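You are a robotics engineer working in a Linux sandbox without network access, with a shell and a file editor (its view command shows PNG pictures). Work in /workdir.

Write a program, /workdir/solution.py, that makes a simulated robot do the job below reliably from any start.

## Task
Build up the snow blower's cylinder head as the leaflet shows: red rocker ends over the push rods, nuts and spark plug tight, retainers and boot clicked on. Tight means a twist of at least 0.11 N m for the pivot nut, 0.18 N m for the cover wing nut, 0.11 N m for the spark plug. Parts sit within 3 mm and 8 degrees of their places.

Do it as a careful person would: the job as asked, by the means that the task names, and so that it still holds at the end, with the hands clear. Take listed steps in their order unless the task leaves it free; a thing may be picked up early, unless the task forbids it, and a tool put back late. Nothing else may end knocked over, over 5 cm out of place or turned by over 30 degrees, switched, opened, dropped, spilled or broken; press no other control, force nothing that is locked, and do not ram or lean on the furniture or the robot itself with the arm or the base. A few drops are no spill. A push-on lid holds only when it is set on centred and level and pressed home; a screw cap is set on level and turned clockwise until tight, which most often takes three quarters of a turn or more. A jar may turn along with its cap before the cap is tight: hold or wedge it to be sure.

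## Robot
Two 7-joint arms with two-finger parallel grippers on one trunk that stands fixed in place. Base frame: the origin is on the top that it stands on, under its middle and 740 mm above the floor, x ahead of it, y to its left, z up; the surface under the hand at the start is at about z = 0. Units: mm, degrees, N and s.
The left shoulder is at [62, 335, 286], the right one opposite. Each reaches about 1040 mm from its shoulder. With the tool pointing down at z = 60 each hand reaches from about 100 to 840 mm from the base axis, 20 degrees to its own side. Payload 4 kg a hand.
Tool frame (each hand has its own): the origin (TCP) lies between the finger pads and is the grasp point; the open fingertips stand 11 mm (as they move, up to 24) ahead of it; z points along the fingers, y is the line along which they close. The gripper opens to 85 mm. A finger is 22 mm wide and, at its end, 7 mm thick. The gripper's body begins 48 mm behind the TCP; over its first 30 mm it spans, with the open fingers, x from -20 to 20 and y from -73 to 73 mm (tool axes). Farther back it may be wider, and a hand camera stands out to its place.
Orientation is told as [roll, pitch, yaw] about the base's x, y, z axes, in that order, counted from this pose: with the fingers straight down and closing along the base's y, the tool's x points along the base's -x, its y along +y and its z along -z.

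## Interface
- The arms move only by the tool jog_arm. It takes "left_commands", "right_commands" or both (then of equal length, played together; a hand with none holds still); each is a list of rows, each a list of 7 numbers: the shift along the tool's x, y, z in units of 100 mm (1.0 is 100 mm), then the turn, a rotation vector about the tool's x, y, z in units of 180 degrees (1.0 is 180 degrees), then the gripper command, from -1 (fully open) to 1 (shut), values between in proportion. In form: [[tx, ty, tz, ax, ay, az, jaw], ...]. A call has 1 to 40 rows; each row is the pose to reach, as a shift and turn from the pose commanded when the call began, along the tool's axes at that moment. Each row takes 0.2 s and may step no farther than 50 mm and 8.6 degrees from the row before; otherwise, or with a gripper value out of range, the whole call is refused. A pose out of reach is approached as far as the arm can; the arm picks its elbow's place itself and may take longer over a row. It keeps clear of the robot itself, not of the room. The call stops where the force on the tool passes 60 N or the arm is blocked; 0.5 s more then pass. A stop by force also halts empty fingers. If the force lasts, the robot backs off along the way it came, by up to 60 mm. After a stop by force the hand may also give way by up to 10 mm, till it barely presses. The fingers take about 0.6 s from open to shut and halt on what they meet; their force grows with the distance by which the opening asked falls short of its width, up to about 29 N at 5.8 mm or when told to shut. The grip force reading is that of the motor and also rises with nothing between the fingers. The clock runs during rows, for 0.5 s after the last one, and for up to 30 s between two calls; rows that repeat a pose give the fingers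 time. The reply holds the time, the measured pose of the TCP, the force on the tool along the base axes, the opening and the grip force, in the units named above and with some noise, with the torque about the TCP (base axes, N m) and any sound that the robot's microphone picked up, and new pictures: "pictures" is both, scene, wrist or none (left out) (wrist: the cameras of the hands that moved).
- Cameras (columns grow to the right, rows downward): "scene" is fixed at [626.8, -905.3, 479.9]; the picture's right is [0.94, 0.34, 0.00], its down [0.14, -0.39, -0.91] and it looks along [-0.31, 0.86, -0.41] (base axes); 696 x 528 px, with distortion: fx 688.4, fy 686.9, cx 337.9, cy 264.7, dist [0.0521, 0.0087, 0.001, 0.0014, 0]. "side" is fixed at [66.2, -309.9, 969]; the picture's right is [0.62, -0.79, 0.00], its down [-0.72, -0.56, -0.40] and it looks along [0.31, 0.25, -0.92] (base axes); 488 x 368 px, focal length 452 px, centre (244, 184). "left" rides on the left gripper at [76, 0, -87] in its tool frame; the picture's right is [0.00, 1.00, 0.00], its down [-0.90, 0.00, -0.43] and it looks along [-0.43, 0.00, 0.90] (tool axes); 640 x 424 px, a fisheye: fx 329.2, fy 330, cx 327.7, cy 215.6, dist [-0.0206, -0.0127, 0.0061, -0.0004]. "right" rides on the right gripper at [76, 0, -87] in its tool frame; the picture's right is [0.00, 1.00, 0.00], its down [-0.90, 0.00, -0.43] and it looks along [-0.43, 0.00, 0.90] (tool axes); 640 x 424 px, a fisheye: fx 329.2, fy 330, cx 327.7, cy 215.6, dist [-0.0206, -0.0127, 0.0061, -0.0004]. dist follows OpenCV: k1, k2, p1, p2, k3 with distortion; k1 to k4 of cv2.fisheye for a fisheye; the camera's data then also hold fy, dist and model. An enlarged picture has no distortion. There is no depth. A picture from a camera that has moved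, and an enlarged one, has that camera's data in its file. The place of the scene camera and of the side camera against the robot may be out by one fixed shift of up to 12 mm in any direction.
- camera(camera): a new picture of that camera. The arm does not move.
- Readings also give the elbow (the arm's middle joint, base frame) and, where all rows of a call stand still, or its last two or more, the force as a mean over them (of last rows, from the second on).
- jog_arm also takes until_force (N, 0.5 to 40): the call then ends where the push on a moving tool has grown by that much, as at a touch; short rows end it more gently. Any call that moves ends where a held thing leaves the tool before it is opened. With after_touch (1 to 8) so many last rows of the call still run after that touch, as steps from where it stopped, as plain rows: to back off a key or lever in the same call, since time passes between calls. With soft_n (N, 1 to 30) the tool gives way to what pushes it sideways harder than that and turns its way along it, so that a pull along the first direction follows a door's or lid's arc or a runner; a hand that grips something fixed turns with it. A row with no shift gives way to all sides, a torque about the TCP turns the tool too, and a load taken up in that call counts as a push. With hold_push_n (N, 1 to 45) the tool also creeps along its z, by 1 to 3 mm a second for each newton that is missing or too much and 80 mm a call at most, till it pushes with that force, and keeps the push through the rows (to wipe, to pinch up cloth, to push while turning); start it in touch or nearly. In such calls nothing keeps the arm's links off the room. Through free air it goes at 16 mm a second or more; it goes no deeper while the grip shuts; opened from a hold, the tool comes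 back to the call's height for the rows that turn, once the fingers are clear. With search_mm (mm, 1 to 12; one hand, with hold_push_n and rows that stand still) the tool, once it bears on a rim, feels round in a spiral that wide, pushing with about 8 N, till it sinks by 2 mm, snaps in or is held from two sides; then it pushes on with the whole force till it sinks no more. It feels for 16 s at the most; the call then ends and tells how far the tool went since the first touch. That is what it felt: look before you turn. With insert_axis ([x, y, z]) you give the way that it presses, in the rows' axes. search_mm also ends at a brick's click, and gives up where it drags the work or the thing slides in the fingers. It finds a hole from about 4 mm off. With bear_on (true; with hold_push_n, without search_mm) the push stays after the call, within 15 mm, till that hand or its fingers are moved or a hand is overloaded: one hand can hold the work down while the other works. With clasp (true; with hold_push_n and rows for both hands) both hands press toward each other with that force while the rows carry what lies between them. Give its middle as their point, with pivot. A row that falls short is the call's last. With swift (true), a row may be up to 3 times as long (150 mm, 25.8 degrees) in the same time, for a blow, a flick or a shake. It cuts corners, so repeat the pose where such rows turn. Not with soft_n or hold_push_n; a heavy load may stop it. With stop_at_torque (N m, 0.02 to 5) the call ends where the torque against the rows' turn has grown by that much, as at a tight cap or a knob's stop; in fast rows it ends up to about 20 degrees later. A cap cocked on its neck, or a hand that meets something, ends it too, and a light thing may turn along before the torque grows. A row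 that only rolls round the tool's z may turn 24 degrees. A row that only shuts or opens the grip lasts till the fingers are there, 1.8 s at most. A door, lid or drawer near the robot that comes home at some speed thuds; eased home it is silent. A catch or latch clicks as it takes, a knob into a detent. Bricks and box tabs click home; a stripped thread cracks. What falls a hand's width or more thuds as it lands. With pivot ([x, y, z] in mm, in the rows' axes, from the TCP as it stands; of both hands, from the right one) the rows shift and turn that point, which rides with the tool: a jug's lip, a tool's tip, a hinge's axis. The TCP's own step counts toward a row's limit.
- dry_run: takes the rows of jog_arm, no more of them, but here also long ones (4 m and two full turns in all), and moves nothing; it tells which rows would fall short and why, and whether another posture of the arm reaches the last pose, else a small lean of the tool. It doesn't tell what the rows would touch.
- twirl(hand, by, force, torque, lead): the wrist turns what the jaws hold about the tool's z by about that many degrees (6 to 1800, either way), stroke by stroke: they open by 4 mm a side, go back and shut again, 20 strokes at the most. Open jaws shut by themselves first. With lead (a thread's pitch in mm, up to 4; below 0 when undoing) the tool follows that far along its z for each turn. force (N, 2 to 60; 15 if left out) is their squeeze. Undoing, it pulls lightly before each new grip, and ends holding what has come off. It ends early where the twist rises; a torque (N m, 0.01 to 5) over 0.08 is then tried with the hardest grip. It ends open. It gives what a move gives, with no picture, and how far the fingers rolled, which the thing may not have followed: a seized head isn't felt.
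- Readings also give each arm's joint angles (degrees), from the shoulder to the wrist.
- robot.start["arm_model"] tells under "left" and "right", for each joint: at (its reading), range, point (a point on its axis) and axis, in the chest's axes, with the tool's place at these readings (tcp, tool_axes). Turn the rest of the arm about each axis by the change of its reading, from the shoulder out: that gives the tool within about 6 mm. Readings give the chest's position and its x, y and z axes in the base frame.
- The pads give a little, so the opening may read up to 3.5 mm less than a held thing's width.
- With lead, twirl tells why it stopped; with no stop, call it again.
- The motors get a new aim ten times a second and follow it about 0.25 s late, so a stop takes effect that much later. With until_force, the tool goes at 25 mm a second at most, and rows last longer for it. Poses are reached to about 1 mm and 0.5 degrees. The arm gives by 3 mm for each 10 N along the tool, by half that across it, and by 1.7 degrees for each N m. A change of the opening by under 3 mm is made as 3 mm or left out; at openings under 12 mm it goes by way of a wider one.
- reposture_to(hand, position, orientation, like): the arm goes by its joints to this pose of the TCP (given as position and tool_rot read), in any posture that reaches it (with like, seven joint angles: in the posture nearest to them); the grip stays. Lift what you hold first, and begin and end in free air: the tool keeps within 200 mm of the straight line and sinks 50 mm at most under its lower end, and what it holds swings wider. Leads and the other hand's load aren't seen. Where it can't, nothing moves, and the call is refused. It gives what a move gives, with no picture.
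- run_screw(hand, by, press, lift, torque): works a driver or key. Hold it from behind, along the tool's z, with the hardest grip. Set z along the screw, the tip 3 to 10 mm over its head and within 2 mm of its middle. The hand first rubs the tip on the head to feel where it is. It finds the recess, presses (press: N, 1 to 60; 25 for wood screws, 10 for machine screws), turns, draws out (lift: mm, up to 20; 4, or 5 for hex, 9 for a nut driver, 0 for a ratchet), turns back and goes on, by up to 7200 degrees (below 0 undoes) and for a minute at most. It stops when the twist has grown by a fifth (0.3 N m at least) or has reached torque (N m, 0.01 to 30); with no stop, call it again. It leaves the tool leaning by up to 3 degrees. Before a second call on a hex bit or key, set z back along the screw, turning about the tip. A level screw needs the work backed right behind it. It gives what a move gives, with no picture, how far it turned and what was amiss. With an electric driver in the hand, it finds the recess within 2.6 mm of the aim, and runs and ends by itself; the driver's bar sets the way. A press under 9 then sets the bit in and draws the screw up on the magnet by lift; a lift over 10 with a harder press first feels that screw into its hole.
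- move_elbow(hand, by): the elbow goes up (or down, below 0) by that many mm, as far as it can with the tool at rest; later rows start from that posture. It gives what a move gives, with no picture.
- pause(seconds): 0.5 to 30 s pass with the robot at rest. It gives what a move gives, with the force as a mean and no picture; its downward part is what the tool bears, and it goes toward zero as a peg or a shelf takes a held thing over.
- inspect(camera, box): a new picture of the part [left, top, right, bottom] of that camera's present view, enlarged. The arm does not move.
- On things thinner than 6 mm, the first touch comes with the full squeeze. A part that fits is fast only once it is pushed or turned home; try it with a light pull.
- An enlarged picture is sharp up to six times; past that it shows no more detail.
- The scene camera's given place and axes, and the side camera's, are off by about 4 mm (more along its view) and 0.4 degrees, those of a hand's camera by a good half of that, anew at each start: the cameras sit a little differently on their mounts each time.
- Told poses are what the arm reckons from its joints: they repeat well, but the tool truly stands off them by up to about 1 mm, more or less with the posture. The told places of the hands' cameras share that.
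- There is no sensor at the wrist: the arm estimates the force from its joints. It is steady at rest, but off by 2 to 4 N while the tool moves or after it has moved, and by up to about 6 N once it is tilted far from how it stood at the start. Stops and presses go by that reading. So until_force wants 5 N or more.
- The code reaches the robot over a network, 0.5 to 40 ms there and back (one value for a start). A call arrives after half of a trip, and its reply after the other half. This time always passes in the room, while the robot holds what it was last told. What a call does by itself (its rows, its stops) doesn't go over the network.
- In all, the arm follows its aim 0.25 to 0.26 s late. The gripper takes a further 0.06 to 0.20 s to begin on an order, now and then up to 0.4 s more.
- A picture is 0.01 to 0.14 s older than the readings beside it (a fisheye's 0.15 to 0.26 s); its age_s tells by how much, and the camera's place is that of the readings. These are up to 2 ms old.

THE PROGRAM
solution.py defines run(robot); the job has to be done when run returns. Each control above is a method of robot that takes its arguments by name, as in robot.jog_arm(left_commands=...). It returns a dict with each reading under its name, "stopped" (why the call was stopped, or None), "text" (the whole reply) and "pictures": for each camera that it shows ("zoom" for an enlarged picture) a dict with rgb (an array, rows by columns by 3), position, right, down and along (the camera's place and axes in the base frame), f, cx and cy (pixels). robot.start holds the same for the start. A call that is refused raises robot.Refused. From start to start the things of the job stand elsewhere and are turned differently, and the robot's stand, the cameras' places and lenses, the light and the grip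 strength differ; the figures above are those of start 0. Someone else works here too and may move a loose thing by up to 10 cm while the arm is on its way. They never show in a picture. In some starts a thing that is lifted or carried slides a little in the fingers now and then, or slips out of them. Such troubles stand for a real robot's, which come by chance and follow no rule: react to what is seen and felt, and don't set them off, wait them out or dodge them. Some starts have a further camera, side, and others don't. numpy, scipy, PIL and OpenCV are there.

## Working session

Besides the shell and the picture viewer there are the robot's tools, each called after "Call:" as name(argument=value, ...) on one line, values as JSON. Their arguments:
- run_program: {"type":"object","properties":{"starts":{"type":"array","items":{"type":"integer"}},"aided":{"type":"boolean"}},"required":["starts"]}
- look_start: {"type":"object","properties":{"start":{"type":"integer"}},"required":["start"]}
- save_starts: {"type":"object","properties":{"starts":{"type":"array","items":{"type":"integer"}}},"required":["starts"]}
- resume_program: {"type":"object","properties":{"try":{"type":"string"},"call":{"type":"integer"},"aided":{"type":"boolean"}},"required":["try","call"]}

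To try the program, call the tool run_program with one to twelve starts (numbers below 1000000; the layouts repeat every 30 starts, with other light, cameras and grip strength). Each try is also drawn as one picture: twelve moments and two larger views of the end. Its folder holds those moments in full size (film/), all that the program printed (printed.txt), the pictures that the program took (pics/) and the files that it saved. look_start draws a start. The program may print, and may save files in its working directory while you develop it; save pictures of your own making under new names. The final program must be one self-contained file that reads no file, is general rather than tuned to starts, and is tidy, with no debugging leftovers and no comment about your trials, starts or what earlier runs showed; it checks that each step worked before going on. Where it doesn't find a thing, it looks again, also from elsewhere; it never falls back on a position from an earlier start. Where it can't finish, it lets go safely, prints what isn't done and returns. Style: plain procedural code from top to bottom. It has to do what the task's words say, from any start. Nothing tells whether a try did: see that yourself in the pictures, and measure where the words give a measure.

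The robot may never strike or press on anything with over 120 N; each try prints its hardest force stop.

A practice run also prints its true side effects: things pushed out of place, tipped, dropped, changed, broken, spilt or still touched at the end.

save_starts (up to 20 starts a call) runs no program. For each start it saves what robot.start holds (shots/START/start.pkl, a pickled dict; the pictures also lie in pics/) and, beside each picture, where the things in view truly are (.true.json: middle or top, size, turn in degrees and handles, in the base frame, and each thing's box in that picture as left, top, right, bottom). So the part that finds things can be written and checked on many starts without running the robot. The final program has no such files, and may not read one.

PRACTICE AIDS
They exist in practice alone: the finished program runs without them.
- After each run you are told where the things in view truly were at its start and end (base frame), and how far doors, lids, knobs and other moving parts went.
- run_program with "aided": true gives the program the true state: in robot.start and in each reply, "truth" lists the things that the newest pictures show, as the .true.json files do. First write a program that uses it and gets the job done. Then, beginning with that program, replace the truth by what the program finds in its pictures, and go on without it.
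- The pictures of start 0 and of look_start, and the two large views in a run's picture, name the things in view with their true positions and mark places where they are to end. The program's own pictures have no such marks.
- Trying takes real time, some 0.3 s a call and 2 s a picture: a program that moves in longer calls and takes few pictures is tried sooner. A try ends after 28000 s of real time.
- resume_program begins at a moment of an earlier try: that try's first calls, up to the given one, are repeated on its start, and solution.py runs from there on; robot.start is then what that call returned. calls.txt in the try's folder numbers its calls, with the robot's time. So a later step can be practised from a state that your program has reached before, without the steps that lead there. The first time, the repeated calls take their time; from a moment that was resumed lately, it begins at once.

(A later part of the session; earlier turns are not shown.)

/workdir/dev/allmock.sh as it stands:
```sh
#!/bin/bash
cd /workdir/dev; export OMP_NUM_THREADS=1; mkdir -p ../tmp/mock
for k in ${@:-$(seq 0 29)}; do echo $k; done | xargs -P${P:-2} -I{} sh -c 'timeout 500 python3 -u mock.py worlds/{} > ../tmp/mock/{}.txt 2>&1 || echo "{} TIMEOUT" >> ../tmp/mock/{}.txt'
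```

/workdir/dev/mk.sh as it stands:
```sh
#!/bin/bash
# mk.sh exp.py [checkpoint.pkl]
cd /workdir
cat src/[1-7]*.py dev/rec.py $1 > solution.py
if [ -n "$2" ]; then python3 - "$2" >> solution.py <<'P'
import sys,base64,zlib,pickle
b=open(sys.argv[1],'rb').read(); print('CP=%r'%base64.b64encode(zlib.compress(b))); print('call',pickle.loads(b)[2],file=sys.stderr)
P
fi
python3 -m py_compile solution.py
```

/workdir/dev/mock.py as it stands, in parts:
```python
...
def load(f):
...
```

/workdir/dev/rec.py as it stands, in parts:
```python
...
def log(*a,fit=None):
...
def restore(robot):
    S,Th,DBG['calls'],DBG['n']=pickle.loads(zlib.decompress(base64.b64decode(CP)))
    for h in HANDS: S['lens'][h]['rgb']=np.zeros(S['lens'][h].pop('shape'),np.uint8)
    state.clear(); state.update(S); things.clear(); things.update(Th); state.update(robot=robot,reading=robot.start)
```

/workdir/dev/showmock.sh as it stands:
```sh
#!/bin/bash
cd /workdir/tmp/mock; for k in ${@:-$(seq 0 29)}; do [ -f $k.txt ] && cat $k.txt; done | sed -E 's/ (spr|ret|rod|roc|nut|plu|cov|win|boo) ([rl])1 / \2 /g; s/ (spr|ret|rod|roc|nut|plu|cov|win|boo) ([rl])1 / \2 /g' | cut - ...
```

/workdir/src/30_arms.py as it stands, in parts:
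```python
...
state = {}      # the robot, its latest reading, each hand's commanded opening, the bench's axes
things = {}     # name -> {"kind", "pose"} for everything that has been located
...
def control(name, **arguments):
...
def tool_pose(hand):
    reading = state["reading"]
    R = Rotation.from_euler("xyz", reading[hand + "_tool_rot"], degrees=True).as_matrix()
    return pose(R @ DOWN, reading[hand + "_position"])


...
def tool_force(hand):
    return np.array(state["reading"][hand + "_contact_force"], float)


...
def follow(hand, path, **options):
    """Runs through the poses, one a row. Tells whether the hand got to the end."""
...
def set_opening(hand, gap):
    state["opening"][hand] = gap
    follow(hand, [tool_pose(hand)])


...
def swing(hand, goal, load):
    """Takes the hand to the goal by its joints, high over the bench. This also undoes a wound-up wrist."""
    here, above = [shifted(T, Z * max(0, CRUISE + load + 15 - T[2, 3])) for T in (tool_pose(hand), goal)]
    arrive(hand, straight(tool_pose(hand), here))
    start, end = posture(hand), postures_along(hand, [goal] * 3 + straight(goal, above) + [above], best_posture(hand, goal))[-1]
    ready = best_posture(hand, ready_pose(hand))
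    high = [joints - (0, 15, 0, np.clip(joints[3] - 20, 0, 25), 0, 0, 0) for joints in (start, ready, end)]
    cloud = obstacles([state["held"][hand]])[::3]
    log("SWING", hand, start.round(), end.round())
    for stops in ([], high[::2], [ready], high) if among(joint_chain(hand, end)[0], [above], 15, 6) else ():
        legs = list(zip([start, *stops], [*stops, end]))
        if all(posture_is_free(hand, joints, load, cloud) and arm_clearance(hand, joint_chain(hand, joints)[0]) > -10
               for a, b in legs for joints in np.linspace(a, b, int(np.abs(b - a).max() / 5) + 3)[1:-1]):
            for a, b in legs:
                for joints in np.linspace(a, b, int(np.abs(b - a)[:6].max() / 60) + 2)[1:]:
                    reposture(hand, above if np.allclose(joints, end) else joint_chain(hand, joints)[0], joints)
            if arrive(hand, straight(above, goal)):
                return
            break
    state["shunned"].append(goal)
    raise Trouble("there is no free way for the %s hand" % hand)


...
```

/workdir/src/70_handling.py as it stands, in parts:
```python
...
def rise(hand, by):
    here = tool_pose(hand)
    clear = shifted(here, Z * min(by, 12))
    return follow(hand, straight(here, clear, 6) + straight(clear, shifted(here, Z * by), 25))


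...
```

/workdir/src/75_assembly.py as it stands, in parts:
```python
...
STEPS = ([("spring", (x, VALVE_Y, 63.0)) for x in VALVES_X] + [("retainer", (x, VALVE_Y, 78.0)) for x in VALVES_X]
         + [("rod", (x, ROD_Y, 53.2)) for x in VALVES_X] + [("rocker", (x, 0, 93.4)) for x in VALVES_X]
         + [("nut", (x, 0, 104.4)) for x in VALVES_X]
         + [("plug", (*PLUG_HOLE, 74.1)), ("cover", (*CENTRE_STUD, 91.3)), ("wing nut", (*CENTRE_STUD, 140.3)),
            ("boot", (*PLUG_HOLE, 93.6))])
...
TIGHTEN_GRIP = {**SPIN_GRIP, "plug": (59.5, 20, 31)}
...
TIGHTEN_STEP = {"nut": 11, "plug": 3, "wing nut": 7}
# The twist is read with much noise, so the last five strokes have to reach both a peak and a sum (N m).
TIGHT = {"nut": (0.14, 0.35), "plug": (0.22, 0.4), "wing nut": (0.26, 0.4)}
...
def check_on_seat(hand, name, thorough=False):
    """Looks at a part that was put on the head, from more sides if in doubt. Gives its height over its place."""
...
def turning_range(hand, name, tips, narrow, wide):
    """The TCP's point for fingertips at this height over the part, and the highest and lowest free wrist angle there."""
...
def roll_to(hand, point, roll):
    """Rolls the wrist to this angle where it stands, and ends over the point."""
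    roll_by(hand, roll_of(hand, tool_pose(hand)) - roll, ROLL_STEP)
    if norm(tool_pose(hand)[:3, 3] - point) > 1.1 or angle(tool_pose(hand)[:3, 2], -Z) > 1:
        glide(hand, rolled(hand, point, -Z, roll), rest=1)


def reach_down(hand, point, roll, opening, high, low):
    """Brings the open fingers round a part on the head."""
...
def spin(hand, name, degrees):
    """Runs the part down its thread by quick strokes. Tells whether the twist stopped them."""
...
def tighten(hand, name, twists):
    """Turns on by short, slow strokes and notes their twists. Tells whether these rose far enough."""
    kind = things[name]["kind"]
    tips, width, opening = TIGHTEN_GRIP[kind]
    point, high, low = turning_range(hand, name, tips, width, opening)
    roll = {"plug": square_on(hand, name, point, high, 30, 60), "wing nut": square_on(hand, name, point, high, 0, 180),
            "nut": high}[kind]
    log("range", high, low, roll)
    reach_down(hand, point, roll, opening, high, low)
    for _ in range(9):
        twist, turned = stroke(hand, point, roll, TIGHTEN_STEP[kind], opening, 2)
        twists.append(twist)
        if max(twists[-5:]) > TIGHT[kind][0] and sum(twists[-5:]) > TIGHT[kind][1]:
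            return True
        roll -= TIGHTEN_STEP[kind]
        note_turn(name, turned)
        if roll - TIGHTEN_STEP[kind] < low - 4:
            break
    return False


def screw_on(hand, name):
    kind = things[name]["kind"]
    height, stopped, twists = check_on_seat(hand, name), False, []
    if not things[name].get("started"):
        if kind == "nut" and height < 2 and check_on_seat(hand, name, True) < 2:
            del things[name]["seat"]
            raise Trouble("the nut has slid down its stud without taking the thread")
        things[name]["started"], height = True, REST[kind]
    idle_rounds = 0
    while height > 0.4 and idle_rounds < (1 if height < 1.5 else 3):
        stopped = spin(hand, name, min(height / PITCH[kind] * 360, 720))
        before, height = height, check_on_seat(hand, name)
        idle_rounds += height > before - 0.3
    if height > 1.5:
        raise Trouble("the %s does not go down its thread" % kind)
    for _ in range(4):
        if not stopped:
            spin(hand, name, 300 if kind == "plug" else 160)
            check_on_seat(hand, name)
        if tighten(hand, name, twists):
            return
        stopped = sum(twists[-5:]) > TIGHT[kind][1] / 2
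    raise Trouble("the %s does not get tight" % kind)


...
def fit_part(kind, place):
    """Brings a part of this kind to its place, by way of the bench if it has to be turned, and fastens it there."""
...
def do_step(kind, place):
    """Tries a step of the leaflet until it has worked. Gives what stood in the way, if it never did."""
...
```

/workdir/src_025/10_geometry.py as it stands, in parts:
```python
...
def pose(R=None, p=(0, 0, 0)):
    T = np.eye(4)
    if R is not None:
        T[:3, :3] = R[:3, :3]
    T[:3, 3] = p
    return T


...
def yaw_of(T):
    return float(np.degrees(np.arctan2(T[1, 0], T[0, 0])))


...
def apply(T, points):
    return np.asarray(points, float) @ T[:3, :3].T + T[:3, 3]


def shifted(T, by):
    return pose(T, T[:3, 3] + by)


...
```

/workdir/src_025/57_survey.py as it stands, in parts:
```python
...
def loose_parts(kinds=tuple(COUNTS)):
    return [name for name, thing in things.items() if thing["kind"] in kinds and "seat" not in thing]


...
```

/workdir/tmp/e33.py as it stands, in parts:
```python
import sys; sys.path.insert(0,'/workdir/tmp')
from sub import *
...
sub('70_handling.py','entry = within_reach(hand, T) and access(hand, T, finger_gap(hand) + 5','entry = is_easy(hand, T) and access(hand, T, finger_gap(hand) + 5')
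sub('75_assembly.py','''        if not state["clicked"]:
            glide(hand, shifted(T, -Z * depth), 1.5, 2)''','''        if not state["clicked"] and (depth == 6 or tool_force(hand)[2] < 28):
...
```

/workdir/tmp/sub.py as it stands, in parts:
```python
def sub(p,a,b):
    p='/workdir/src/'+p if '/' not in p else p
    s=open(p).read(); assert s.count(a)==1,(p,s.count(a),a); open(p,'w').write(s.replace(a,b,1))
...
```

```bash
cd /workdir; export OMP_NUM_THREADS=1; cat > dev/x9.py <<'E'
def trial(hand,name,label):
    tips, width, opening = TIGHTEN_GRIP['nut']
    point, high, low = turning_range(hand, name, tips, width, opening)
    reach_down(hand, point, high, opening, high, low)
    out={}
    for rep in range(3):
        for var,(by,pace,rest) in dict(A=(11,2,1),B=(20,7,0),C=(24,12,0),D=(20,7,1)).items():
            roll=high
            for i in range(3):
                roll_to(hand,point,roll); state['opening'][hand]=0
                turns=np.linspace(0,by,int(np.ceil(by/pace))+1).tolist()
                control('jog_arm',**{hand+'_commands':[[0,0,0,0,0,a/180,1] for a in turns+turns[-1:]*rest]})
                l=state['reading'][hand+'_torque'][2]; set_opening(hand,opening); u=state['reading'][hand+'_torque'][2]
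                out.setdefault(var,[]).append((l-u,l)); roll-=by
                if roll-by<low: roll=high
    for v,x in out.items():
        x=np.array(x); print(label,v,x[:,0].round(2),'mean %.3f sd %.3f | loaded %.3f sd %.3f'%(x[:,0].mean(),x[:,0].std(),x[:,1].mean(),x[:,1].std()))
def screw_on(hand,name):
    h=check_on_seat(hand,name); print('h',h)
    spin(hand,name,400); print('h',check_on_seat(hand,name))
    trial(hand,name,'free'); h=check_on_seat(hand,name); print('h',h)
    spin(hand,name,720); spin(hand,name,600); print('h',check_on_seat(hand,name))
    trial(hand,name,'tight'); print('h',check_on_seat(hand,name))
def run(robot):
    restore(robot); fit_part(*STEPS[8])
E
dev/mk.sh dev/x9.py runs/025_start126/cp_8.pkl; (P=1 dev/allmock.sh > /dev/null 2>&1 &)
```

```text
call 323
```

Call:
resume_program(try="025_start126", call=323)

```text
start 126: the program ran to its end; ended at 1109 s after 318 calls; force stops 0; side effects: none; picture: runs/028_start126/film.png
truly, at the start (base frame, mm): cylinder head middle [331.0, -349.0, 72.0], turned -115.0 degrees; valve spring middle [184.0, -257.0, 11.0], turned -151.0 degrees; push rod middle [187.0, -32.0, 45.0], turned -45.0 degrees; rocker arm middle [201.0, -93.0, 19.0], turned -45.0 degrees; valve spring middle [124.0, -208.0, 11.0], turned -69.0 degrees; push rod middle [301.0, -145.0, 45.0], turned -45.0 degrees; rocker arm middle [239.0, -131.0, 19.0], turned -45.0 degrees; valve cover middle [574.0, -539.0, 52.0], turned -148.0 degrees; spring retainer middle [79.0, -143.0, 10.0], turned 154.0 degrees; pivot nut middle [262.0, -188.0, 19.0], turned 154.0 degrees; spring retainer middle [214.0, -231.0, 16.0], turned -45.0 degrees; pivot nut middle [246.0, -29.0, 8.0], turned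 -46.0 degrees; cover wing nut middle [503.0, -474.0, 21.0], turned -161.0 degrees; spark plug middle [593.0, -379.0, 15.0], turned 45.0 degrees; plug boot middle [493.0, -422.0, 32.0], turned -45.0 degrees; parts board middle [541.0, -470.0, 12.0], turned -45.0 degrees
truly, at the end (base frame, mm): cylinder head middle [331.0, -350.0, 72.0], turned -115.0 degrees; valve spring middle [325.0, -294.0, 63.0], turned 106.0 degrees; push rod middle [358.0, -362.0, 53.0], turned -135.0 degrees; rocker arm middle [332.0, -350.0, 93.0], turned -117.0 degrees; valve spring middle [304.0, -336.0, 63.0], turned -123.0 degrees; push rod middle [379.0, -319.0, 53.0], turned -121.0 degrees; rocker arm middle [352.0, -306.0, 93.0], turned -115.0 degrees; valve cover middle [574.0, -539.0, 52.0], turned -148.0 degrees; spring retainer middle [324.0, -293.0, 78.0], turned 109.0 degrees; pivot nut middle [331.0, -350.0, 104.0], turned 151.0 degrees; spring retainer middle [304.0, -337.0, 78.0], turned -143.0 degrees; pivot nut middle [246.0, -29.0, 8.0], turned -46.0 degrees; cover wing nut middle [503.0, -474.0, 21.0], turned -161.0 degrees; spark plug middle [593.0, -379.0, 15.0], turned 45.0 degrees; plug boot middle [493.0, -422.0, 32.0], turned -45.0 degrees; parts board middle [541.0, -470.0, 12.0], turned -45.0 degrees
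h 6.166483510178878
h 4.736290304171675
free A [-0.02  0.02  0.    0.03  0.02  0.    0.03  0.    0.01] mean 0.010 sd 0.016 | loaded 0.266 sd 0.131
free B [-0.02 -0.02 -0.01 -0.04  0.04  0.01 -0.02  0.12 -0.02] mean 0.004 sd 0.046 | loaded 0.224 sd 0.109
free C [-0.02  0.05 -0.02  0.18 -0.01 -0.03  0.03 -0.01 -0.02] mean 0.017 sd 0.063 | loaded 0.219 sd 0.060
free D [ 0.01 -0.03  0.   -0.03  0.    0.02 -0.01 -0.02  0.  ] mean -0.007 sd 0.016 | loaded 0.187 sd 0.084
h 2.8475651492286573
h -0.02274036514029376
tight A [ 0.05  0.05  0.11  0.12 -0.01  0.01 -0.05  0.05  0.11] mean 0.049 sd 0.055 | loaded 0.257 sd 0.077
tight B [-0.04  0.15  0.02 -0.1   0.09  0.08  0.02  0.16  0.09] mean 0.052 sd 0.081 | loaded 0.240 sd 0.105
tight C [-0.08 -0.03  0.03  0.01  0.03 -0.11  0.07  0.03  0.02] mean -0.003 sd 0.055 | loaded 0.209 sd 0.101
tight D [ 0.    0.11  0.04  0.04  0.07  0.19  0.07  0.11 -0.1 ] mean 0.059 sd 0.076 | loaded 0.307 sd 0.070
h -0.3868722735358432
```

```bash
cd /workdir; grep -n "jog_arm" runs/028_start126/log.txt | tail -112 | head -36 | sed -E 's/jog_arm right \{.right_commands.: ([0-9]+)\}/\1/' | cut -c1-200; dev/showmock.sh
```

```text
245:#526 9 t 947.4 p [330.8, -349.0, 129.2] r [0.3, -0.1, -156.1] F [0.0, 2.0, 0.0] T [-0.25, -0.13, 0.12] g 16.7 25.9 q [7, 12, 13, 133, -4, 35, 33] 
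246:#527 1 t 948.8 p [330.8, -349.0, 129.2] r [0.3, -0.1, -156.1] F [0.0, 1.7, -0.1] T [-0.28, -0.11, 0.16] g 22.0 0.1 q [7, 12, 13, 133, -4, 35, 33] 
252:#530 10 t 952.2 p [330.6, -349.2, 129.2] r [0.1, -0.1, -71.1] F [1.3, 2.4, -0.1] T [-0.45, 0.28, 0.26] g 22.0 0.0 q [-10, 13, -6, 132, 3, 35, 110] 
253:#531 8 t 954.6 p [330.8, -348.7, 129.3] r [0.1, 0.0, -81.9] F [1.2, 1.0, 0.9] T [-0.35, 0.15, 0.25] g 17.2 26.1 q [-8, 13, -4, 132, 2, 35, 100] 
254:#532 1 t 955.5 p [330.8, -348.7, 129.2] r [0.1, 0.0, -82.0] F [1.0, 1.1, 0.8] T [-0.36, 0.15, 0.2] g 22.0 0.1 q [-8, 13, -4, 132, 2, 35, 100] 
255:#533 3 t 956.6 p [330.8, -348.8, 129.2] r [0.1, 0.0, -83.3] F [1.8, 0.9, -0.3] T [-0.2, 0.37, 0.26] g 22.0 0.1 q [-8, 13, -4, 132, 2, 35, 99] 
256:#534 8 t 959.1 p [330.8, -349.0, 129.2] r [0.3, 0.0, -94.1] F [0.9, 0.6, -0.8] T [-0.07, 0.03, 0.21] g 16.7 25.5 q [-6, 12, -2, 133, 1, 35, 89] 
257:#535 1 t 960.1 p [330.7, -349.0, 129.2] r [0.0, -0.1, -94.2] F [0.0, 0.5, -0.3] T [-0.21, 0.19, 0.16] g 22.0 0.2 q [-6, 13, -2, 132, 1, 35, 89] 
258:#536 3 t 961.2 p [330.8, -349.1, 129.2] r [0.0, -0.1, -93.7] F [0.0, 0.6, -0.7] T [0.02, 0.06, 0.32] g 22.0 0.0 q [-6, 13, -2, 132, 1, 35, 90] 
259:#537 8 t 963.7 p [330.9, -349.0, 129.2] r [0.1, 0.0, -104.5] F [-0.7, -0.1, 0.5] T [0.03, -0.19, 0.32] g 16.7 25.6 q [-4, 12, 0, 133, 0, 35, 80] 
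260:#538 1 t 964.7 p [330.8, -349.0, 129.1] r [0.1, 0.0, -104.6] F [-1.7, 0.0, 0.6] T [0.06, -0.21, 0.21] g 22.0 0.0 q [-4, 12, 0, 133, 0, 35, 80] 
261:#539 5 t 966.2 p [329.8, -349.1, 129.0] r [0.2, -0.1, -71.8] F [0.1, 1.4, 0.5] T [-0.2, 0.07, 0.07] g 22.0 0.1 q [-8, 12, -4, 133, 2, 34, 111] 
262:#540 2 t 967.1 p [332.1, -349.2, 129.0] r [-0.3, -0.1, -72.3] F [-0.7, -0.2, 0.5] T [0.01, -0.14, 0.07] g 22.0 0.1 q [-8, 13, -4, 132, 2, 35, 110] 
263:#541 4 t 968.6 p [331.1, -349.5, 128.7] r [-0.5, -0.1, -92.2] F [-2.0, -1.6, 0.7] T [-0.17, 0.25, 0.03] g 16.7 26.2 q [-4, 13, 0, 132, 0, 35, 92] 
264:#542 1 t 969.6 p [331.6, -349.4, 128.7] r [-0.3, 0.0, -92.4] F [1.1, -1.3, -1.1] T [0.1, 0.17, 0.07] g 22.0 0.0 q [-4, 13, 0, 132, 0, 35, 92] 
265:#543 3 t 970.7 p [331.5, -349.5, 128.8] r [-0.3, 0.0, -91.9] F [0.8, -1.4, -0.6] T [0.19, 0.1, 0.17] g 22.0 0.1 q [-4, 13, 0, 132, 0, 35, 92] 
266:#544 4 t 972.4 p [330.9, -349.4, 128.7] r [-0.2, -0.3, -111.6] F [-2.0, 1.0, 0.9] T [0.09, 0.08, 0.32] g 17.2 25.5 q [-1, 13, 4, 132, -1, 35, 74] 
267:#545 1 t 973.4 p [331.6, -349.5, 129.0] r [-0.2, -0.3, -112.2] F [0.6, 1.1, 0.2] T [-0.15, 0.14, 0.17] g 22.0 0.1 q [-1, 13, 4, 132, -1, 35, 73] 
268:#546 3 t 974.5 p [331.6, -349.4, 129.1] r [-0.2, -0.3, -111.3] F [1.3, 3.1, 0.3] T [-0.63, 0.09, 0.07] g 22.0 0.1 q [-1, 13, 4, 132, -1, 35, 74] 
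269:#547 4 t 976.2 p [331.0, -349.0, 129.0] r [-0.1, -0.5, -131.2] F [-3.7, 2.5, 0.8] T [-0.52, -0.01, 0.37] g 16.7 25.5 q [2, 13, 8, 132, -2, 35, 56] 
270:#548 1 t 977.6 p [331.9, -349.3, 129.4] r [-0.1, -0.5, -131.2] F [-0.7, 2.8, 0.6] T [-0.66, -0.16, 0.35] g 22.0 0.1 q [2, 13, 8, 132, -2, 36, 56] 
271:#549 7 t 979.6 p [331.7, -349.4, 129.5] r [-0.2, -0.3, -71.3] F [-3.5, 0.7, -1.9] T [-0.29, -0.45, 0.22] g 22.0 0.0 q [-9, 13, -6, 132, 3, 35, 110] 
272:#550 3 t 980.9 p [330.9, -349.1, 129.2] r [-0.3, -0.2, -95.3] F [-4.7, -1.4, 3.2] T [-0.01, -0.34, 0.07] g 16.7 25.8 q [-5, 13, -1, 132, 1, 35, 88] 
273:#551 1 t 982.3 p [331.9, -348.7, 129.2] r [-0.3, -0.2, -95.3] F [-0.6, -0.5, 3.8] T [-0.06, -0.14, 0.15] g 22.0 0.1 q [-5, 13, -1, 132, 1, 35, 88] 
274:#552 3 t 983.5 p [332.0, -348.7, 129.2] r [-0.3, -0.2, -95.3] F [-0.5, -0.4, 3.8] T [-0.05, -0.13, 0.15] g 22.0 0.0 q [-5, 13, -1, 132, 1, 35, 88] 
275:#553 2 t 984.4 p [330.7, -349.7, 128.9] r [0.2, 0.0, -96.3] F [0.8, 0.2, 2.8] T [-0.05, 0.32, 0.37] g 22.0 0.0 q [-5, 12, -1, 133, 0, 35, 88] 
276:#554 3 t 985.9 p [330.4, -349.8, 128.9] r [0.0, 0.0, -120.1] F [-0.7, 2.0, 0.9] T [-0.34, 0.08, 0.19] g 17.2 26.1 q [-1, 12, 4, 133, -1, 35, 66] 
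277:#555 1 t 987.3 p [330.4, -349.8, 128.9] r [0.0, 0.0, -120.1] F [-0.6, 2.0, 1.0] T [-0.35, 0.02, 0.22] g 22.0 0.1 q [-1, 12, 4, 133, -1, 35, 66] 
278:#556 3 t 988.5 p [330.4, -349.8, 128.9] r [0.0, 0.0, -120.1] F [-0.5, 2.0, 1.0] T [-0.37, 0.05, 0.21] g 22.0 0.0 q [-1, 12, 4, 133, -1, 35, 66] 
279:#557 3 t 989.8 p [330.3, -349.5, 128.9] r [-0.2, 0.0, -144.2] F [1.3, 0.5, 2.2] T [0.02, 0.38, 0.22] g 17.2 26.0 q [3, 12, 8, 133, -3, 35, 44] 
280:#558 1 t 990.7 p [330.3, -349.5, 128.8] r [-0.2, 0.0, -144.2] F [1.1, -0.3, 2.3] T [-0.04, 0.33, 0.19] g 22.0 0.0 q [3, 13, 8, 133, -3, 35, 44] 
281:#559 8 t 992.9 p [330.6, -349.5, 128.9] r [0.3, 0.2, -72.5] F [-0.5, 0.8, -0.2] T [-0.36, -0.09, 0.15] g 22.0 0.0 q [-9, 13, -5, 133, 1, 35, 111] 
282:#560 5 t 994.8 p [330.9, -349.4, 128.8] r [0.1, 0.3, -92.5] F [1.6, 2.7, -0.2] T [-0.4, 0.13, 0.35] g 17.2 25.7 q [-5, 13, -1, 133, 0, 35, 92] 
283:#561 1 t 995.7 p [330.8, -349.4, 128.7] r [0.1, 0.3, -92.5] F [1.4, 2.5, -0.1] T [-0.4, 0.11, 0.35] g 22.0 0.2 q [-5, 13, -1, 133, 0, 35, 92] 
284:#562 3 t 996.8 p [330.8, -349.4, 128.7] r [0.1, 0.3, -93.0] F [0.7, 2.7, 0.6] T [-0.47, 0.05, 0.28] g 22.0 0.0 q [-5, 13, 0, 133, 0, 35, 92] 
285:#563 5 t 998.6 p [330.8, -349.4, 128.7] r [-0.1, 0.3, -112.9] F [1.3, 1.0, 2.4] T [-0.34, 0.06, 0.38] g 17.2 26.1 q [-2, 13, 3, 133, -2, 35, 74] 
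0  r l ret l2>l1 l l l l roc r2>l1 nut r1[84] nut r1[84] plu r2>r1[296] r win r1[296] boo r3>r2>r1 t 959 pics 160 unw 6 elbow 134 {}
1  l l l ret l2>l1>l3>r2>r1(16s)~ r r roc l3>l2>l1(18s) l nut l3>l2>l1[84] nut l1[84] plu r3>r2>r1[296] r win r1[296] boo r2>r1 t 1130 pics 190 unw 15 elbow 174 {}
2  r r r ret l1>l3>l2>r1~ r r r r nut r1[80] nut r1[84] plu r3>r2>r1[296] r win r1[296] boo r2>r1 t 977 pics 170 unw 8 elbow 170 {}
3  r r r r r r r r nut r1[84] nut r2>r1[84] plu r3>l2>r1[296] r win r1[296] boo r2>r1 t 918 pics 156 unw 9 elbow 164 {}
4  r spr NONE>R0>l2>l1 ret r2>r1>l3>l2>l1(21s)~ l r r r r nut r1[80] nut r1[80] plu l2>l1[296] r win r1[296] boo r2>r1 t 1188 pics 176 unw 15 elbow 187 {}
5  r spr l2>r1 r r r r r r nut r1[84] nut r1[84] plu r2>r1[296] r win r1[296] boo r3>r2>r1 t 904 pics 156 unw 8 elbow 144 {}
6  spr l2>r1(20s) l ret l2>r1>r3>r2>r1(17s)~ l rod r1(36s) r r r nut r1[84] nut r2>r1[80] plu r3>r2>r1[296] r win r1[296] r t 1066 pics 178 unw 15 elbow 226 {'wall left arrive<drive<go<trav': 226}
7  r spr l2>l1 l l l l l l nut r1[80] nut r1[80] plu r3>r2>r1[296] r win r1[296] boo r3>l2>r1 t 977 pics 160 unw 7 elbow 167 {}
8  r r ret r2>l1>l3>l2>l1~ ret r1>r3>r2>l1(24s)~ r r r r nut l2>l1[84] nut l1[80] plu r3>l2>r1[296](50s) r win r1[296] boo r2>r1 t 1230 pics 196 unw 9 elbow 173 {}
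9  r r r r r r r r nut r1[84] nut r1[84] plu r2>r1[296] r win r1[296] boo r3>r2>r1 t 839 pics 152 unw 3 elbow 25 {}
10  r r r r r r roc r3>l2>l1 l nut r1[80] nut r3>l2>l1[80] plu l3>r2>r1[296] r win r2>l1[296] boo r2>r1 t 1112 pics 172 unw 14 elbow 171 {}
11  r r r r r r l roc l3>l2>l1 nut l1[80] nut l1[84] plu r3>r2>r1[296] r win r1[296] boo r2>r1 t 949 pics 160 unw 6 elbow 159 {}
12  r r r ret NONE>R0>r2>l1>l3>l2>l1(18s)~ l l l l nut l1[84] nut l1[84] plu NONE>R0>r2>r1[296] r win r1[296] boo r2>r1 t 1000 pics 174 unw 8 elbow 175 {}
13  spr l2>l1 l ret l2>l1 ret NONE>R0>r2>r1>r3>l2>l1(28s)~ r r r r nut r1[84] nut r3>r2>r1[80] plu r3>l2>r1[296] r win r1[296] boo r2>r1 t 1228 pics 192 unw 15 elbow 175 {}
14  r spr r2>r1 r ret r2>r1>l3>l2>l1(18s)~ r r r r nut r1[84] nut r1[84] plu r3>r2>r1[296] r win r1[296] r t 1025 pics 174 unw 7 elbow 159 {}
15  r l l ret l2>l1>r3>r2>r1~ r r r roc r3>l2>l1 nut l1[84] nut l3>r2>r1[80] plu r2>r1[296] r win r1[296] boo r3>r2>r1 t 1172 pics 190 unw 16 elbow 182 {}
16 TIMEOUT
17  r spr r2>r1 ret l1>l3>l2>r1~ r l l r r nut r1[84] nut r2>r1[84] plu r3>r2>r1[296] r win l1[296] boo l3>r2>r1 t 1172 pics 182 unw 20 elbow 62 {}
18  l spr l2>r1(30s) l ret l2>r1(50s) r r r r nut l1[84] nut l2>r1[80](17s) plu r2>r1[296] r win r1[296] boo r3>l2>r1 t 1018 pics 164 unw 8 elbow 180 {}
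19  r l l ret l2>l1>l3>l2>l1~ l l l roc l2>l1 nut l1[84] nut l1[84] plu r2>r1[296] r win r2>r1[296] boo r2>r1 t 1029 pics 178 unw 14 elbow 197 {}
20  l l ret l2>l1 ret l2>r1>r3>r2>r1~ r r r r nut r1[80] nut r1[84] plu r3>r2>r1[296] r win r1[296] boo r3>l2>r1 t 1070 pics 182 unw 10 elbow 149 {}
21  r r r r r r r roc l3>l2>r1 nut r2>r1[84] nut r2>l1[84] plu r3>r2>r1[296] r win r1[296] boo r2>r1 t 1024 pics 168 unw 6 elbow 169 {}
worlds/22                                                                                                                                                          ^^^^^^^^^^^^^^^
AssertionError: (array([  65.17,   67.36,  114.4 ,    2.  , -113.57,  112.93,   -2.49]), [62.82647687118959, 66.98902528367003, 0.0636794015951132, 1.980047983072845, -0.004970461749640817, 109.93487713552298, -2.124143919953469])

24  r spr r2>r1 r r r r r r nut r1[84] nut r3>l2>r1[84] plu r3>l2>r1[296] r win r1[296] boo r2>r1 t 986 pics 164 unw 9 elbow 172 {}
25  r l l ret l2>l1>l3>l2>r1(15s)~ r r r r nut r1[80] nut r1[84] plu r2>r1[296] r win r1[296] boo r2>r1 t 966 pics 170 unw 2 elbow 164 {}
26  r r ret r2>l1>l3>r2>r1(15s)~ ret r2>r1 r r r r nut r1[84] nut r2>r1[80] plu r3>r2>r1[296] r win r1[296] boo r3>l2>r1 t 1118 pics 186 unw 10 elbow 155 {}
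27  r r ret r2>l1>l3>l2>r1(24s)~ ret r1>r3>l2>l1~ l l l roc l2>l1 nut l1[80] nut l1[80] plu r3>r2>r1[296] r win r1[296] boo r2>r1 t 1152 pics 196 unw 6 elbow 169 {}
28  r l ret l2>r1>r3>r2>r1~ r r r roc r2>r1 roc r3>l2>l1 nut l1[84] nut l3>r2>r1[80] plu r3>r2>r1[296] r win r1[296] boo r2>r1 t 1137 pics 194 unw 9 elbow 192 {}
29  r r r ret r1>r3>r2>r1~ r r l l nut l1[84] nut l1[80] plu r3>r2>r1[296] r win r1[296] boo l2>r1 t 998 pics 170 unw 8 elbow 160 {}
```

```bash
cd /workdir; cat > tmp/tw2.py <<'E'
import glob,re,numpy as np
for f in sorted(glob.glob('runs/025_*/log.txt')):
    step=None; out={}; gf=[]
    prev=''
    for l in open(f):
        if l.startswith('=====STEP'): step=int(l.split()[1])
        if l.startswith('stroke') and step in(8,9,10,12):
            a=l.split()
            out.setdefault(step,[]).append((int(a[2]),float(a[-1])))
        m=re.search(r' g ([\d.]+) ([\d.]+) q',l)
        if m and step in (8,9) and 12<float(m[1])<17: gf.append(float(m[2]))
    print(f[9:17],'grip',np.median(gf) if gf else None)
    for s,x in out.items():
        t=[v for b,v in x if b<=11]
        print('   ',s,len(x)-len(t),len(t),'mean %.2f'%np.mean(t) if t else '', [round(v*100) for v in t[-12:]])
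E
python3 tmp/tw2.py
```

```text
start121 grip 25.8
    8 29 12 mean 0.08 [13, 5, -1, 11, 6, 12, 9, 1, 11, 8, 0, 19]
    9 28 7 mean 0.06 [6, -3, 18, 2, 7, 6, 6]
    10 8 3 mean 0.19 [16, 14, 27]
    12 13 5 mean 0.12 [4, 2, 6, 10, 39]
start125 grip None
start126 grip 25.8
    8 28 4 mean 0.09 [17, 1, 8, 11]
    9 35 39 mean 0.04 [6, 5, -11, -4, 8, -16, -21, 9, 10, 20, 8, 10]
    10 8 5 mean 0.24 [4, 17, 19, 20, 60]
    12 14 5 mean 0.12 [-4, 6, -1, 34, 27]
start127 grip 28.8
    8 29 7 mean 0.08 [9, 13, 6, 12, 2, 1, 15]
    9 27 8 mean 0.09 [11, 0, 9, 12, 6, 10, 8, 16]
    10 8 3 mean 0.20 [20, 18, 23]
    12 14 6 mean 0.14 [1, 9, 8, 13, 20, 36]
start128 grip 41.8
    8 31 3 mean 0.18 [16, 17, 22]
    9 27 3 mean 0.12 [12, 4, 21]
    10 8 1 mean 0.46 [46]
    12 14 3 mean 0.17 [12, 8, 31]
start131 grip 30.8
    8 30 5 mean 0.10 [17, 11, 2, 0, 19]
    9 26 5 mean 0.10 [1, 14, 9, 4, 21]
    10 8 2 mean 0.44 [25, 63]
    12 13 4 mean 0.15 [4, 9, 21, 27]
start132 grip 32.9
    8 29 2 mean 0.22 [24, 21]
    9 29 4 mean 0.10 [9, 0, 18, 12]
    10 8 1 mean 0.49 [49]
    12 14 4 mean 0.14 [6, 4, 15, 30]
start135 grip 28.8
    8 28 6 mean 0.07 [2, 3, 7, -7, 17, 22]
    9 31 36 mean 0.07 [9, -2, 10, 3, 11, 6, 8, 14, -5, 14, 4, 20]
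    10 8 3 mean 0.24 [21, 19, 32]
    12 13 5 mean 0.15 [2, 3, 14, 20, 34]
start138 grip 21.8
    8 27 17 mean 0.07 [8, 8, 1, 10, -4, 10, 10, 5, 8, 9, 2, 17]
    9 29 6 mean 0.10 [14, 7, 11, 12, -1, 17]
    10 8 4 mean 0.20 [10, 19, 16, 36]
    12 14 4 mean 0.11 [5, 5, 5, 28]
start142 grip 23.8
    8 29 4 mean 0.09 [16, 2, 8, 10]
    9 29 7 mean 0.08 [9, 1, 16, 6, 1, 7, 15]
    10 8 3 mean 0.22 [5, 29, 32]
    12 15 5 mean 0.17 [-2, 9, 13, 9, 58]
start146 grip 29.8
    8 27 3 mean 0.12 [7, 0, 29]
    9 29 4 mean 0.10 [9, 0, 17, 15]
    10 8 5 mean 0.28 [18, 22, 20, 17, 64]
    12 12 6 mean 0.17 [5, 9, 19, 23, 14, 32]
start149 grip 30.9
    8 28 8 mean 0.08 [4, 12, 5, 5, 7, 6, 5, 18]
    9 29 8 mean 0.08 [17, 0, 5, 10, -2, 2, 17, 11]
    10 8 4 mean 0.30 [21, 18, 20, 61]
    12 13 5 mean 0.11 [-11, 4, 17, 19, 27]
```

```bash
cd /workdir; grep -l twirl dev/*.py; grep -h twirl runs/*/log.txt runs/*/printed.txt 2>/dev/null | cut -c1-520 | head -14; cat tmp/mock/16.txt tmp/mock/23.txt | cut -c1-400; ls runs/028_start126 | grep -v -E "^[vo][0-9]"
```

```text
dev/x3.py
#90 twirl right {'by': 360, 'lead': 1.25, 'force': 15, 'torque': 0.25} t 200.8 p [281.9, -210.2, 129.2] r [0.3, 0.6, 152.2] F [-3.1, 1.6, -0.3] T [0.02, -0.03, 0.1] g 25.7 0.0 q [47, 10, 21, 136, -6, 34, -50] ['fingers rolled: 61.0', 'strokes: 3', 'stopped: the twist at the wrist rose to the torque asked for']
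#92 twirl right {'by': 1800, 'lead': 1.25, 'force': 15, 'torque': 0.25} t 212.0 p [280.2, -210.4, 129.8] r [0.4, 0.8, 148.2] F [-3.9, 0.5, 0.6] T [-0.03, 0.05, -0.07] g 25.7 0.1 q [48, 10, 22, 136, -5, 34, -54] ['fingers rolled: 2.0', 'strokes: 2', 'stopped: the twist at the wrist rose to the torque asked for']
#72 twirl right {'by': 360, 'lead': 1.25, 'force': 15, 'torque': 0.25} t 150.5 p [412.8, -279.0, 174.9] r [-0.4, 0.5, 1.4] F [0.9, -0.8, 0.9] T [0.09, 0.19, -0.08] g 55.2 0.0 q [56, 26, 65, 115, -28, 57, -155] ['fingers rolled: 360.0', 'strokes: 3']
#74 twirl right {'by': 1800, 'lead': 1.25, 'force': 15, 'torque': 0.25} t 153.5 p [412.1, -278.1, 178.5] r [-0.1, 0.3, 1.5] F [0.9, 0.1, 1.1] T [-0.11, 0.18, -0.05] g 0.0 21.5 q [56, 26, 66, 115, -28, 57, -155] ['fingers rolled: 0.0', 'strokes: 0', 'stopped: the jaws are shut, and hold nothing']
#91 twirl right {'by': 80, 'torque': 0.15, 'force': 15} t 378.5 p [283.8, -210.8, 129.5] r [0.4, 0.5, -177.2] F [0.7, -0.1, -0.8] T [-0.06, -0.03, 0.12] g 26.1 0.1 q [37, 10, 9, 136, -2, 34, -23] ['fingers rolled: 80.0', 'strokes: 2']
#94 twirl right {'by': 80, 'torque': 0.15, 'force': 15} t 388.1 p [285.0, -210.9, 130.6] r [0.3, 0.5, -177.1] F [-0.6, 0.3, -2.8] T [-0.1, -0.04, 0.16] g 26.1 0.0 q [30, 10, 2, 135, 0, 34, -25] ['fingers rolled: 80.0', 'strokes: 2']
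#97 twirl right {'by': 80, 'torque': 0.15, 'force': 15} t 398.0 p [284.5, -211.0, 129.2] r [0.4, 0.9, -177.3] F [1.0, 1.1, -1.5] T [-0.18, 0.0, -0.09] g 26.1 0.0 q [30, 10, 2, 136, 1, 33, -26] ['fingers rolled: 80.0', 'strokes: 2']
#100 twirl right {'by': 80, 'torque': 0.15, 'force': 15} t 407.6 p [284.4, -211.0, 129.8] r [0.3, 0.5, -177.0] F [-0.2, 0.3, -0.9] T [-0.14, -0.03, 0.0] g 26.1 0.0 q [29, 10, 0, 136, 1, 34, -26] ['fingers rolled: 80.0', 'strokes: 2']
#103 twirl right {'by': 80, 'torque': 0.15, 'force': 15} t 417.2 p [284.5, -210.8, 129.9] r [0.5, 0.6, -177.1] F [0.9, -0.2, -1.5] T [0.12, 0.17, -0.06] g 26.1 0.1 q [28, 10, 0, 136, 1, 34, -27] ['fingers rolled: 80.0', 'strokes: 2']
#106 twirl right {'by': 80, 'torque': 0.15, 'force': 15} t 427.0 p [284.5, -210.9, 129.9] r [0.3, 0.7, -177.3] F [0.3, 1.7, -0.9] T [-0.4, 0.04, 0.05] g 25.7 0.0 q [27, 10, -1, 136, 2, 34, -27] ['fingers rolled: 80.0', 'strokes: 2']
#109 twirl right {'by': 80, 'torque': 0.15, 'force': 15} t 436.6 p [284.6, -210.7, 130.7] r [0.5, 1.0, -176.8] F [-0.9, 0.5, -1.7] T [-0.31, -0.19, -0.02] g 26.1 0.1 q [27, 10, -2, 136, 2, 34, -28] ['fingers rolled: 80.0', 'strokes: 2']
16 TIMEOUT
23  spr r1 spr r1 ret l2>l1>l3>r2>r1(15s)~ ret r2>l1>l3>r2>r1~ rod r1 rod r1 roc r1 roc r1 nut r1[84] nut r1[84] plu r3>l2>r1[296] cov r1 win r2>r1[296] boo r2>r1 t 1172 pics 200 unw 11 elbow 174 {}
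calls.txt
film
film.png
log.txt
pics
printed.txt
solution.py
```

```bash
cd /workdir; export OMP_NUM_THREADS=1; cat > dev/x10.py <<'E'
def screw_on(hand,name):
    h=check_on_seat(hand,name); print('h',h)
    spin(hand,name,500); h=check_on_seat(hand,name); print('h',h)
    for rep in range(2):
        point, high, low = turning_range(hand, name, 104.4+h+6.3-3.5, 16.6, 22)
        reach_down(hand, point, (high+low)/2, 22, high, low)
        follow(hand,[tool_pose(hand)]*3); f0=tool_force(hand)
        set_opening(hand,0); z0=tool_pose(hand)[2,3]
        out=[]
        for i in range(9):
            T=tool_pose(hand); follow(hand,[shifted(T,-Z*1),shifted(T,-Z*2),shifted(T,-Z*2),shifted(T,-Z*2)])
            out.append((2*i+2,round(z0-tool_pose(hand)[2,3],1),round((tool_force(hand)-f0)[2],1)))
            if z0-tool_pose(hand)[2,3]>8.5: break
        print(state['reading'][hand+'_grasp_force'],[tuple(map(float,o)) for o in out])
        T=tool_pose(hand); follow(hand,[shifted(T,Z*3)]*2); set_opening(hand,22); rise(hand,30)
def run(robot):
    restore(robot); fit_part(*STEPS[8])
E
dev/mk.sh dev/x10.py runs/025_start126/cp_8.pkl
```

```text
call 323
```

Call:
resume_program(try="025_start126", call=323)

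```text
start 126: the program ran to its end; ended at 739 s after 81 calls; force stops 0; side effects: none; picture: runs/029_start126/film.png
truly, at the start (base frame, mm): cylinder head middle [331.0, -349.0, 72.0], turned -115.0 degrees; valve spring middle [184.0, -257.0, 11.0], turned -151.0 degrees; push rod middle [187.0, -32.0, 45.0], turned -45.0 degrees; rocker arm middle [201.0, -93.0, 19.0], turned -45.0 degrees; valve spring middle [124.0, -208.0, 11.0], turned -69.0 degrees; push rod middle [301.0, -145.0, 45.0], turned -45.0 degrees; rocker arm middle [239.0, -131.0, 19.0], turned -45.0 degrees; valve cover middle [574.0, -539.0, 52.0], turned -148.0 degrees; spring retainer middle [79.0, -143.0, 10.0], turned 154.0 degrees; pivot nut middle [262.0, -188.0, 19.0], turned 154.0 degrees; spring retainer middle [214.0, -231.0, 16.0], turned -45.0 degrees; pivot nut middle [246.0, -29.0, 8.0], turned -46.0 degrees; cover wing nut middle [503.0, -474.0, 21.0], turned -161.0 degrees; spark plug middle [593.0, -379.0, 15.0], turned 45.0 degrees; plug boot middle [493.0, -422.0, 32.0], turned -45.0 degrees; parts board middle [541.0, -470.0, 12.0], turned -45.0 degrees
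truly, at the end (base frame, mm): cylinder head middle [331.0, -349.0, 72.0], turned -115.0 degrees; valve spring middle [325.0, -294.0, 63.0], turned 106.0 degrees; push rod middle [358.0, -362.0, 53.0], turned -135.0 degrees; rocker arm middle [332.0, -350.0, 93.0], turned -115.0 degrees; valve spring middle [304.0, -336.0, 63.0], turned -123.0 degrees; push rod middle [379.0, -319.0, 53.0], turned -121.0 degrees; rocker arm middle [352.0, -306.0, 93.0], turned -115.0 degrees; valve cover middle [574.0, -539.0, 52.0], turned -148.0 degrees; spring retainer middle [324.0, -293.0, 78.0], turned 109.0 degrees; pivot nut middle [331.0, -349.0, 108.0], turned 50.0 degrees; spring retainer middle [304.0, -337.0, 78.0], turned -143.0 degrees; pivot nut middle [246.0, -29.0, 8.0], turned -46.0 degrees; cover wing nut middle [503.0, -474.0, 21.0], turned -161.0 degrees; spark plug middle [593.0, -379.0, 15.0], turned 45.0 degrees; plug boot middle [493.0, -422.0, 32.0], turned -45.0 degrees; parts board middle [541.0, -470.0, 12.0], turned -45.0 degrees
h 5.773700659037587
h 4.835721978678862
16.4 [(2.0, 0.0, -0.4), (4.0, 0.0, 4.7), (6.0, 0.0, 10.1), (8.0, 0.1, 15.5), (10.0, 0.1, 20.8), (12.0, 0.1, 26.5), (14.0, 0.1, 31.7), (16.0, 0.1, 37.2), (18.0, 0.1, 42.5)]
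25.8 [(2.0, 0.0, 5.3), (4.0, 0.0, 10.6), (6.0, 0.9, 14.0), (8.0, 3.0, 14.0), (10.0, 4.9, 12.7), (12.0, 7.2, 14.1), (14.0, 8.6, 13.3)]
```

```bash
cd /workdir; export OMP_NUM_THREADS=1; grep -l -i "crack" runs/*/log.txt | head; cat > tmp/e34.py <<'E'
import sys; sys.path.insert(0,'/workdir/tmp')
from sub import *
sub('75_assembly.py','and sum(twists[-5:]) > TIGHT[kind][1]:','and np.abs(twists[-5:]).sum() > TIGHT[kind][1]:')
sub('75_assembly.py','stopped = sum(twists[-5:]) > TIGHT[kind][1] / 2','stopped = np.abs(twists[-5:]).sum() > TIGHT[kind][1] / 2')
sub('75_assembly.py','# The twist is read with much noise, so the last five strokes have to reach both a peak and a sum (N m).','# The twist is read with much noise, so the last five strokes have to reach both a peak and a sum of sizes (N m).')
E
python3 tmp/e34.py; cat tmp/t3.py; cd dev; (timeout 400 python3 -u ../tmp/t3.py 22 > ../tmp/a.txt 2>&1 & timeout 400 python3 -u ../tmp/t3.py 16 > ../tmp/b.txt 2>&1; wait); tail -32 ../tmp/a.txt | cut -c1-220; echo; tail -20 ../tmp/b.txt | cut -c1-260
```

```text
import sys; sys.path.insert(0,'/workdir/dev')
import mock
from mock import *
w=sys.argv[1]; load('worlds/'+w)
for i,(k,p) in enumerate(STEPS):
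    LOGS.clear(); t=time.time(); r=do_step(k,p); print(i,k,r,round(time.time()-t),[(a[0],a[1],a[2] and a[2][:2]) if a[0]=='PLAN' else a[:2] for a in LOGS if a[0] in('PLAN','TROUBLE','SWING')],flush=True)
4 rod None 3 [('PLAN', 'rod 1', ('right', 1))]
5 rod None 2 [('PLAN', 'rod 2', ('right', 1))]
Traceback (most recent call last):
  File "/workdir/dev/../tmp/t3.py", line 6, in <module>
    LOGS.clear(); t=time.time(); r=do_step(k,p); print(i,k,r,round(time.time()-t),[(a[0],a[1],a[2] and a[2][:2]) if a[0]=='PLAN' else a[:2] for a in LOGS if a[0] in('PLAN','TROUBLE','SWING')],flush=True)
                                   ~~~~~~~^^^^^
  File "/workdir/src/75_assembly.py", line 393, in do_step
    return fit_part(kind, place)
  File "/workdir/src/75_assembly.py", line 363, in fit_part
    put_on(plan["hand"], place, plan["place"])
    ~~~~~~^^^^^^^^^^^^^^^^^^^^^^^^^^^^^^^^^^^^
  File "/workdir/src/75_assembly.py", line 87, in put_on
    travel(hand, shifted(plan["way"][-1], Z * max(hover, CRUISE + hang(hand) - goal[2, 3])), hang(hand))
    ~~~~~~^^^^^^^^^^^^^^^^^^^^^^^^^^^^^^^^^^^^^^^^^^^^^^^^^^^^^^^^^^^^^^^^^^^^^^^^^^^^^^^^^^^^^^^^^^^^^^
  File "/workdir/src/30_arms.py", line 432, in travel
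    go(hand, path, goal, load)
    ~~^^^^^^^^^^^^^^^^^^^^^^^^
  File "/workdir/src/30_arms.py", line 424, in go
    swing(hand, goal, load)
    ~~~~~^^^^^^^^^^^^^^^^^^
  File "/workdir/src/30_arms.py", line 414, in swing
    reposture(hand, above if np.allclose(joints, end) else joint_chain(hand, joints)[0], joints)
    ~~~~~~~~~^^^^^^^^^^^^^^^^^^^^^^^^^^^^^^^^^^^^^^^^^^^^^^^^^^^^^^^^^^^^^^^^^^^^^^^^^^^^^^^^^^^
  File "/workdir/src/30_arms.py", line 366, in reposture
    reply = control("reposture_to", hand=hand, position=T[:3, 3].tolist(), like=joints.tolist(),
  File "/workdir/src/30_arms.py", line 19, in control
    reply = getattr(state["robot"], name)(**arguments)
  File "/workdir/dev/mock.py", line 63, in reposture_to
    s.T[hand]=pose(Rotation.from_euler('xyz',orientation,degrees=True).as_matrix()@DOWN,position); q=ik(hand,np.array(like,float),s.T[hand],20); s.t+=np.abs(q-s.q[hand]).max()/20; assert norm(q-like)<25,(q,like); s.q[han
                                                                                                                                                                                           ^^^^^^^^^^^^^^^
AssertionError: (array([  65.17,   67.36,  114.4 ,    2.  , -113.57,  112.93,   -2.49]), [62.82647687118959, 66.98902528367003, 0.0636794015951132, 1.980047983072845, -0.004970461749640817, 109.93487713552298, -2.1241439

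0 spring None 2 [('PLAN', 'spring 1', ('right', 1))]
1 spring None 4 [('PLAN', 'spring 2', ('right', 1))]
2 retainer None 2 [('PLAN', 'retainer 1', ('right', 1))]
3 retainer None 3 [('PLAN', 'retainer 2', ('right', 1))]
4 rod None 2 [('PLAN', 'rod 1', ('right', 1))]
5 rod None 3 [('PLAN', 'rod 2', ('right', 1))]
6 rocker None 1 [('PLAN', 'rocker 1', ('right', 1))]
7 rocker None 2 [('PLAN', 'rocker 2', ('right', 1))]
8 nut None 4 [('PLAN', 'nut 1', ('right', 1))]
9 nut None 3 [('PLAN', 'nut 2', ('right', 1))]
10 plug None 25 [('PLAN', 'plug 1', ('right', 3)), ('PLAN', 'plug 1', ('left', 2)), ('PLAN', 'plug 1', ('left', 1))]
11 cover None 3 [('PLAN', 'cover 1', ('right', 1))]
12 wing nut None 3 [('PLAN', 'wing nut 1', ('right', 1))]
```

```bash
cd /workdir; export OMP_NUM_THREADS=1; cat > tmp/e35.py <<'E'
import sys; sys.path.insert(0,'/workdir/tmp')
from sub import *
sub('30_arms.py','np.clip(joints[3] - 20, 0, 25)','min(joints[3] - 20, 25)')
E
python3 tmp/e35.py; cat > tmp/t6.py <<'E'
import sys; sys.path.insert(0,'/workdir/dev')
import mock
from mock import *
w,i=int(sys.argv[1]),int(sys.argv[2]); load('worlds/%d'%w)
for k,p in STEPS[:i]:
    n=max(loose_parts([k]),key=lambda n:things[n]['pose'][0,3]); things[n].update(seat=np.array(p),pose=things['head']['pose']@pose(None,p))
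t0=time.time()
mock.log=lambda *a,fit=None: print(round(time.time()-t0),*a,flush=True)
print(things['head']['pose'][:3,3],yaw_of(things['head']['pose']), apply(things['head']['pose'],STEPS[i][1]))
print(do_step(*STEPS[i]))
E
cd dev; (timeout 200 python3 -u ../tmp/t3.py 22 > ../tmp/a.txt 2>&1 & timeout 200 python3 -u ../tmp/t6.py 16 13 > ../tmp/b.txt 2>&1; wait); tail -9 ../tmp/a.txt | cut -c1-220; echo; head -30 ../tmp/b.txt | cut -c1-260
```

```text
0 spring None 126 [('PLAN', 'spring 1', ('left', 2)), ('PLAN', 'spring 1', ('right', 1))]

[ 284.51 -211.04    2.27] -137.24695566685915 [ 235.94 -255.89   95.8 ]
0 examine boot 1 0.8 (array([ 475.73, -419.73,    9.9 ]), array([-1.  ,  0.02, -0.  ]))
```

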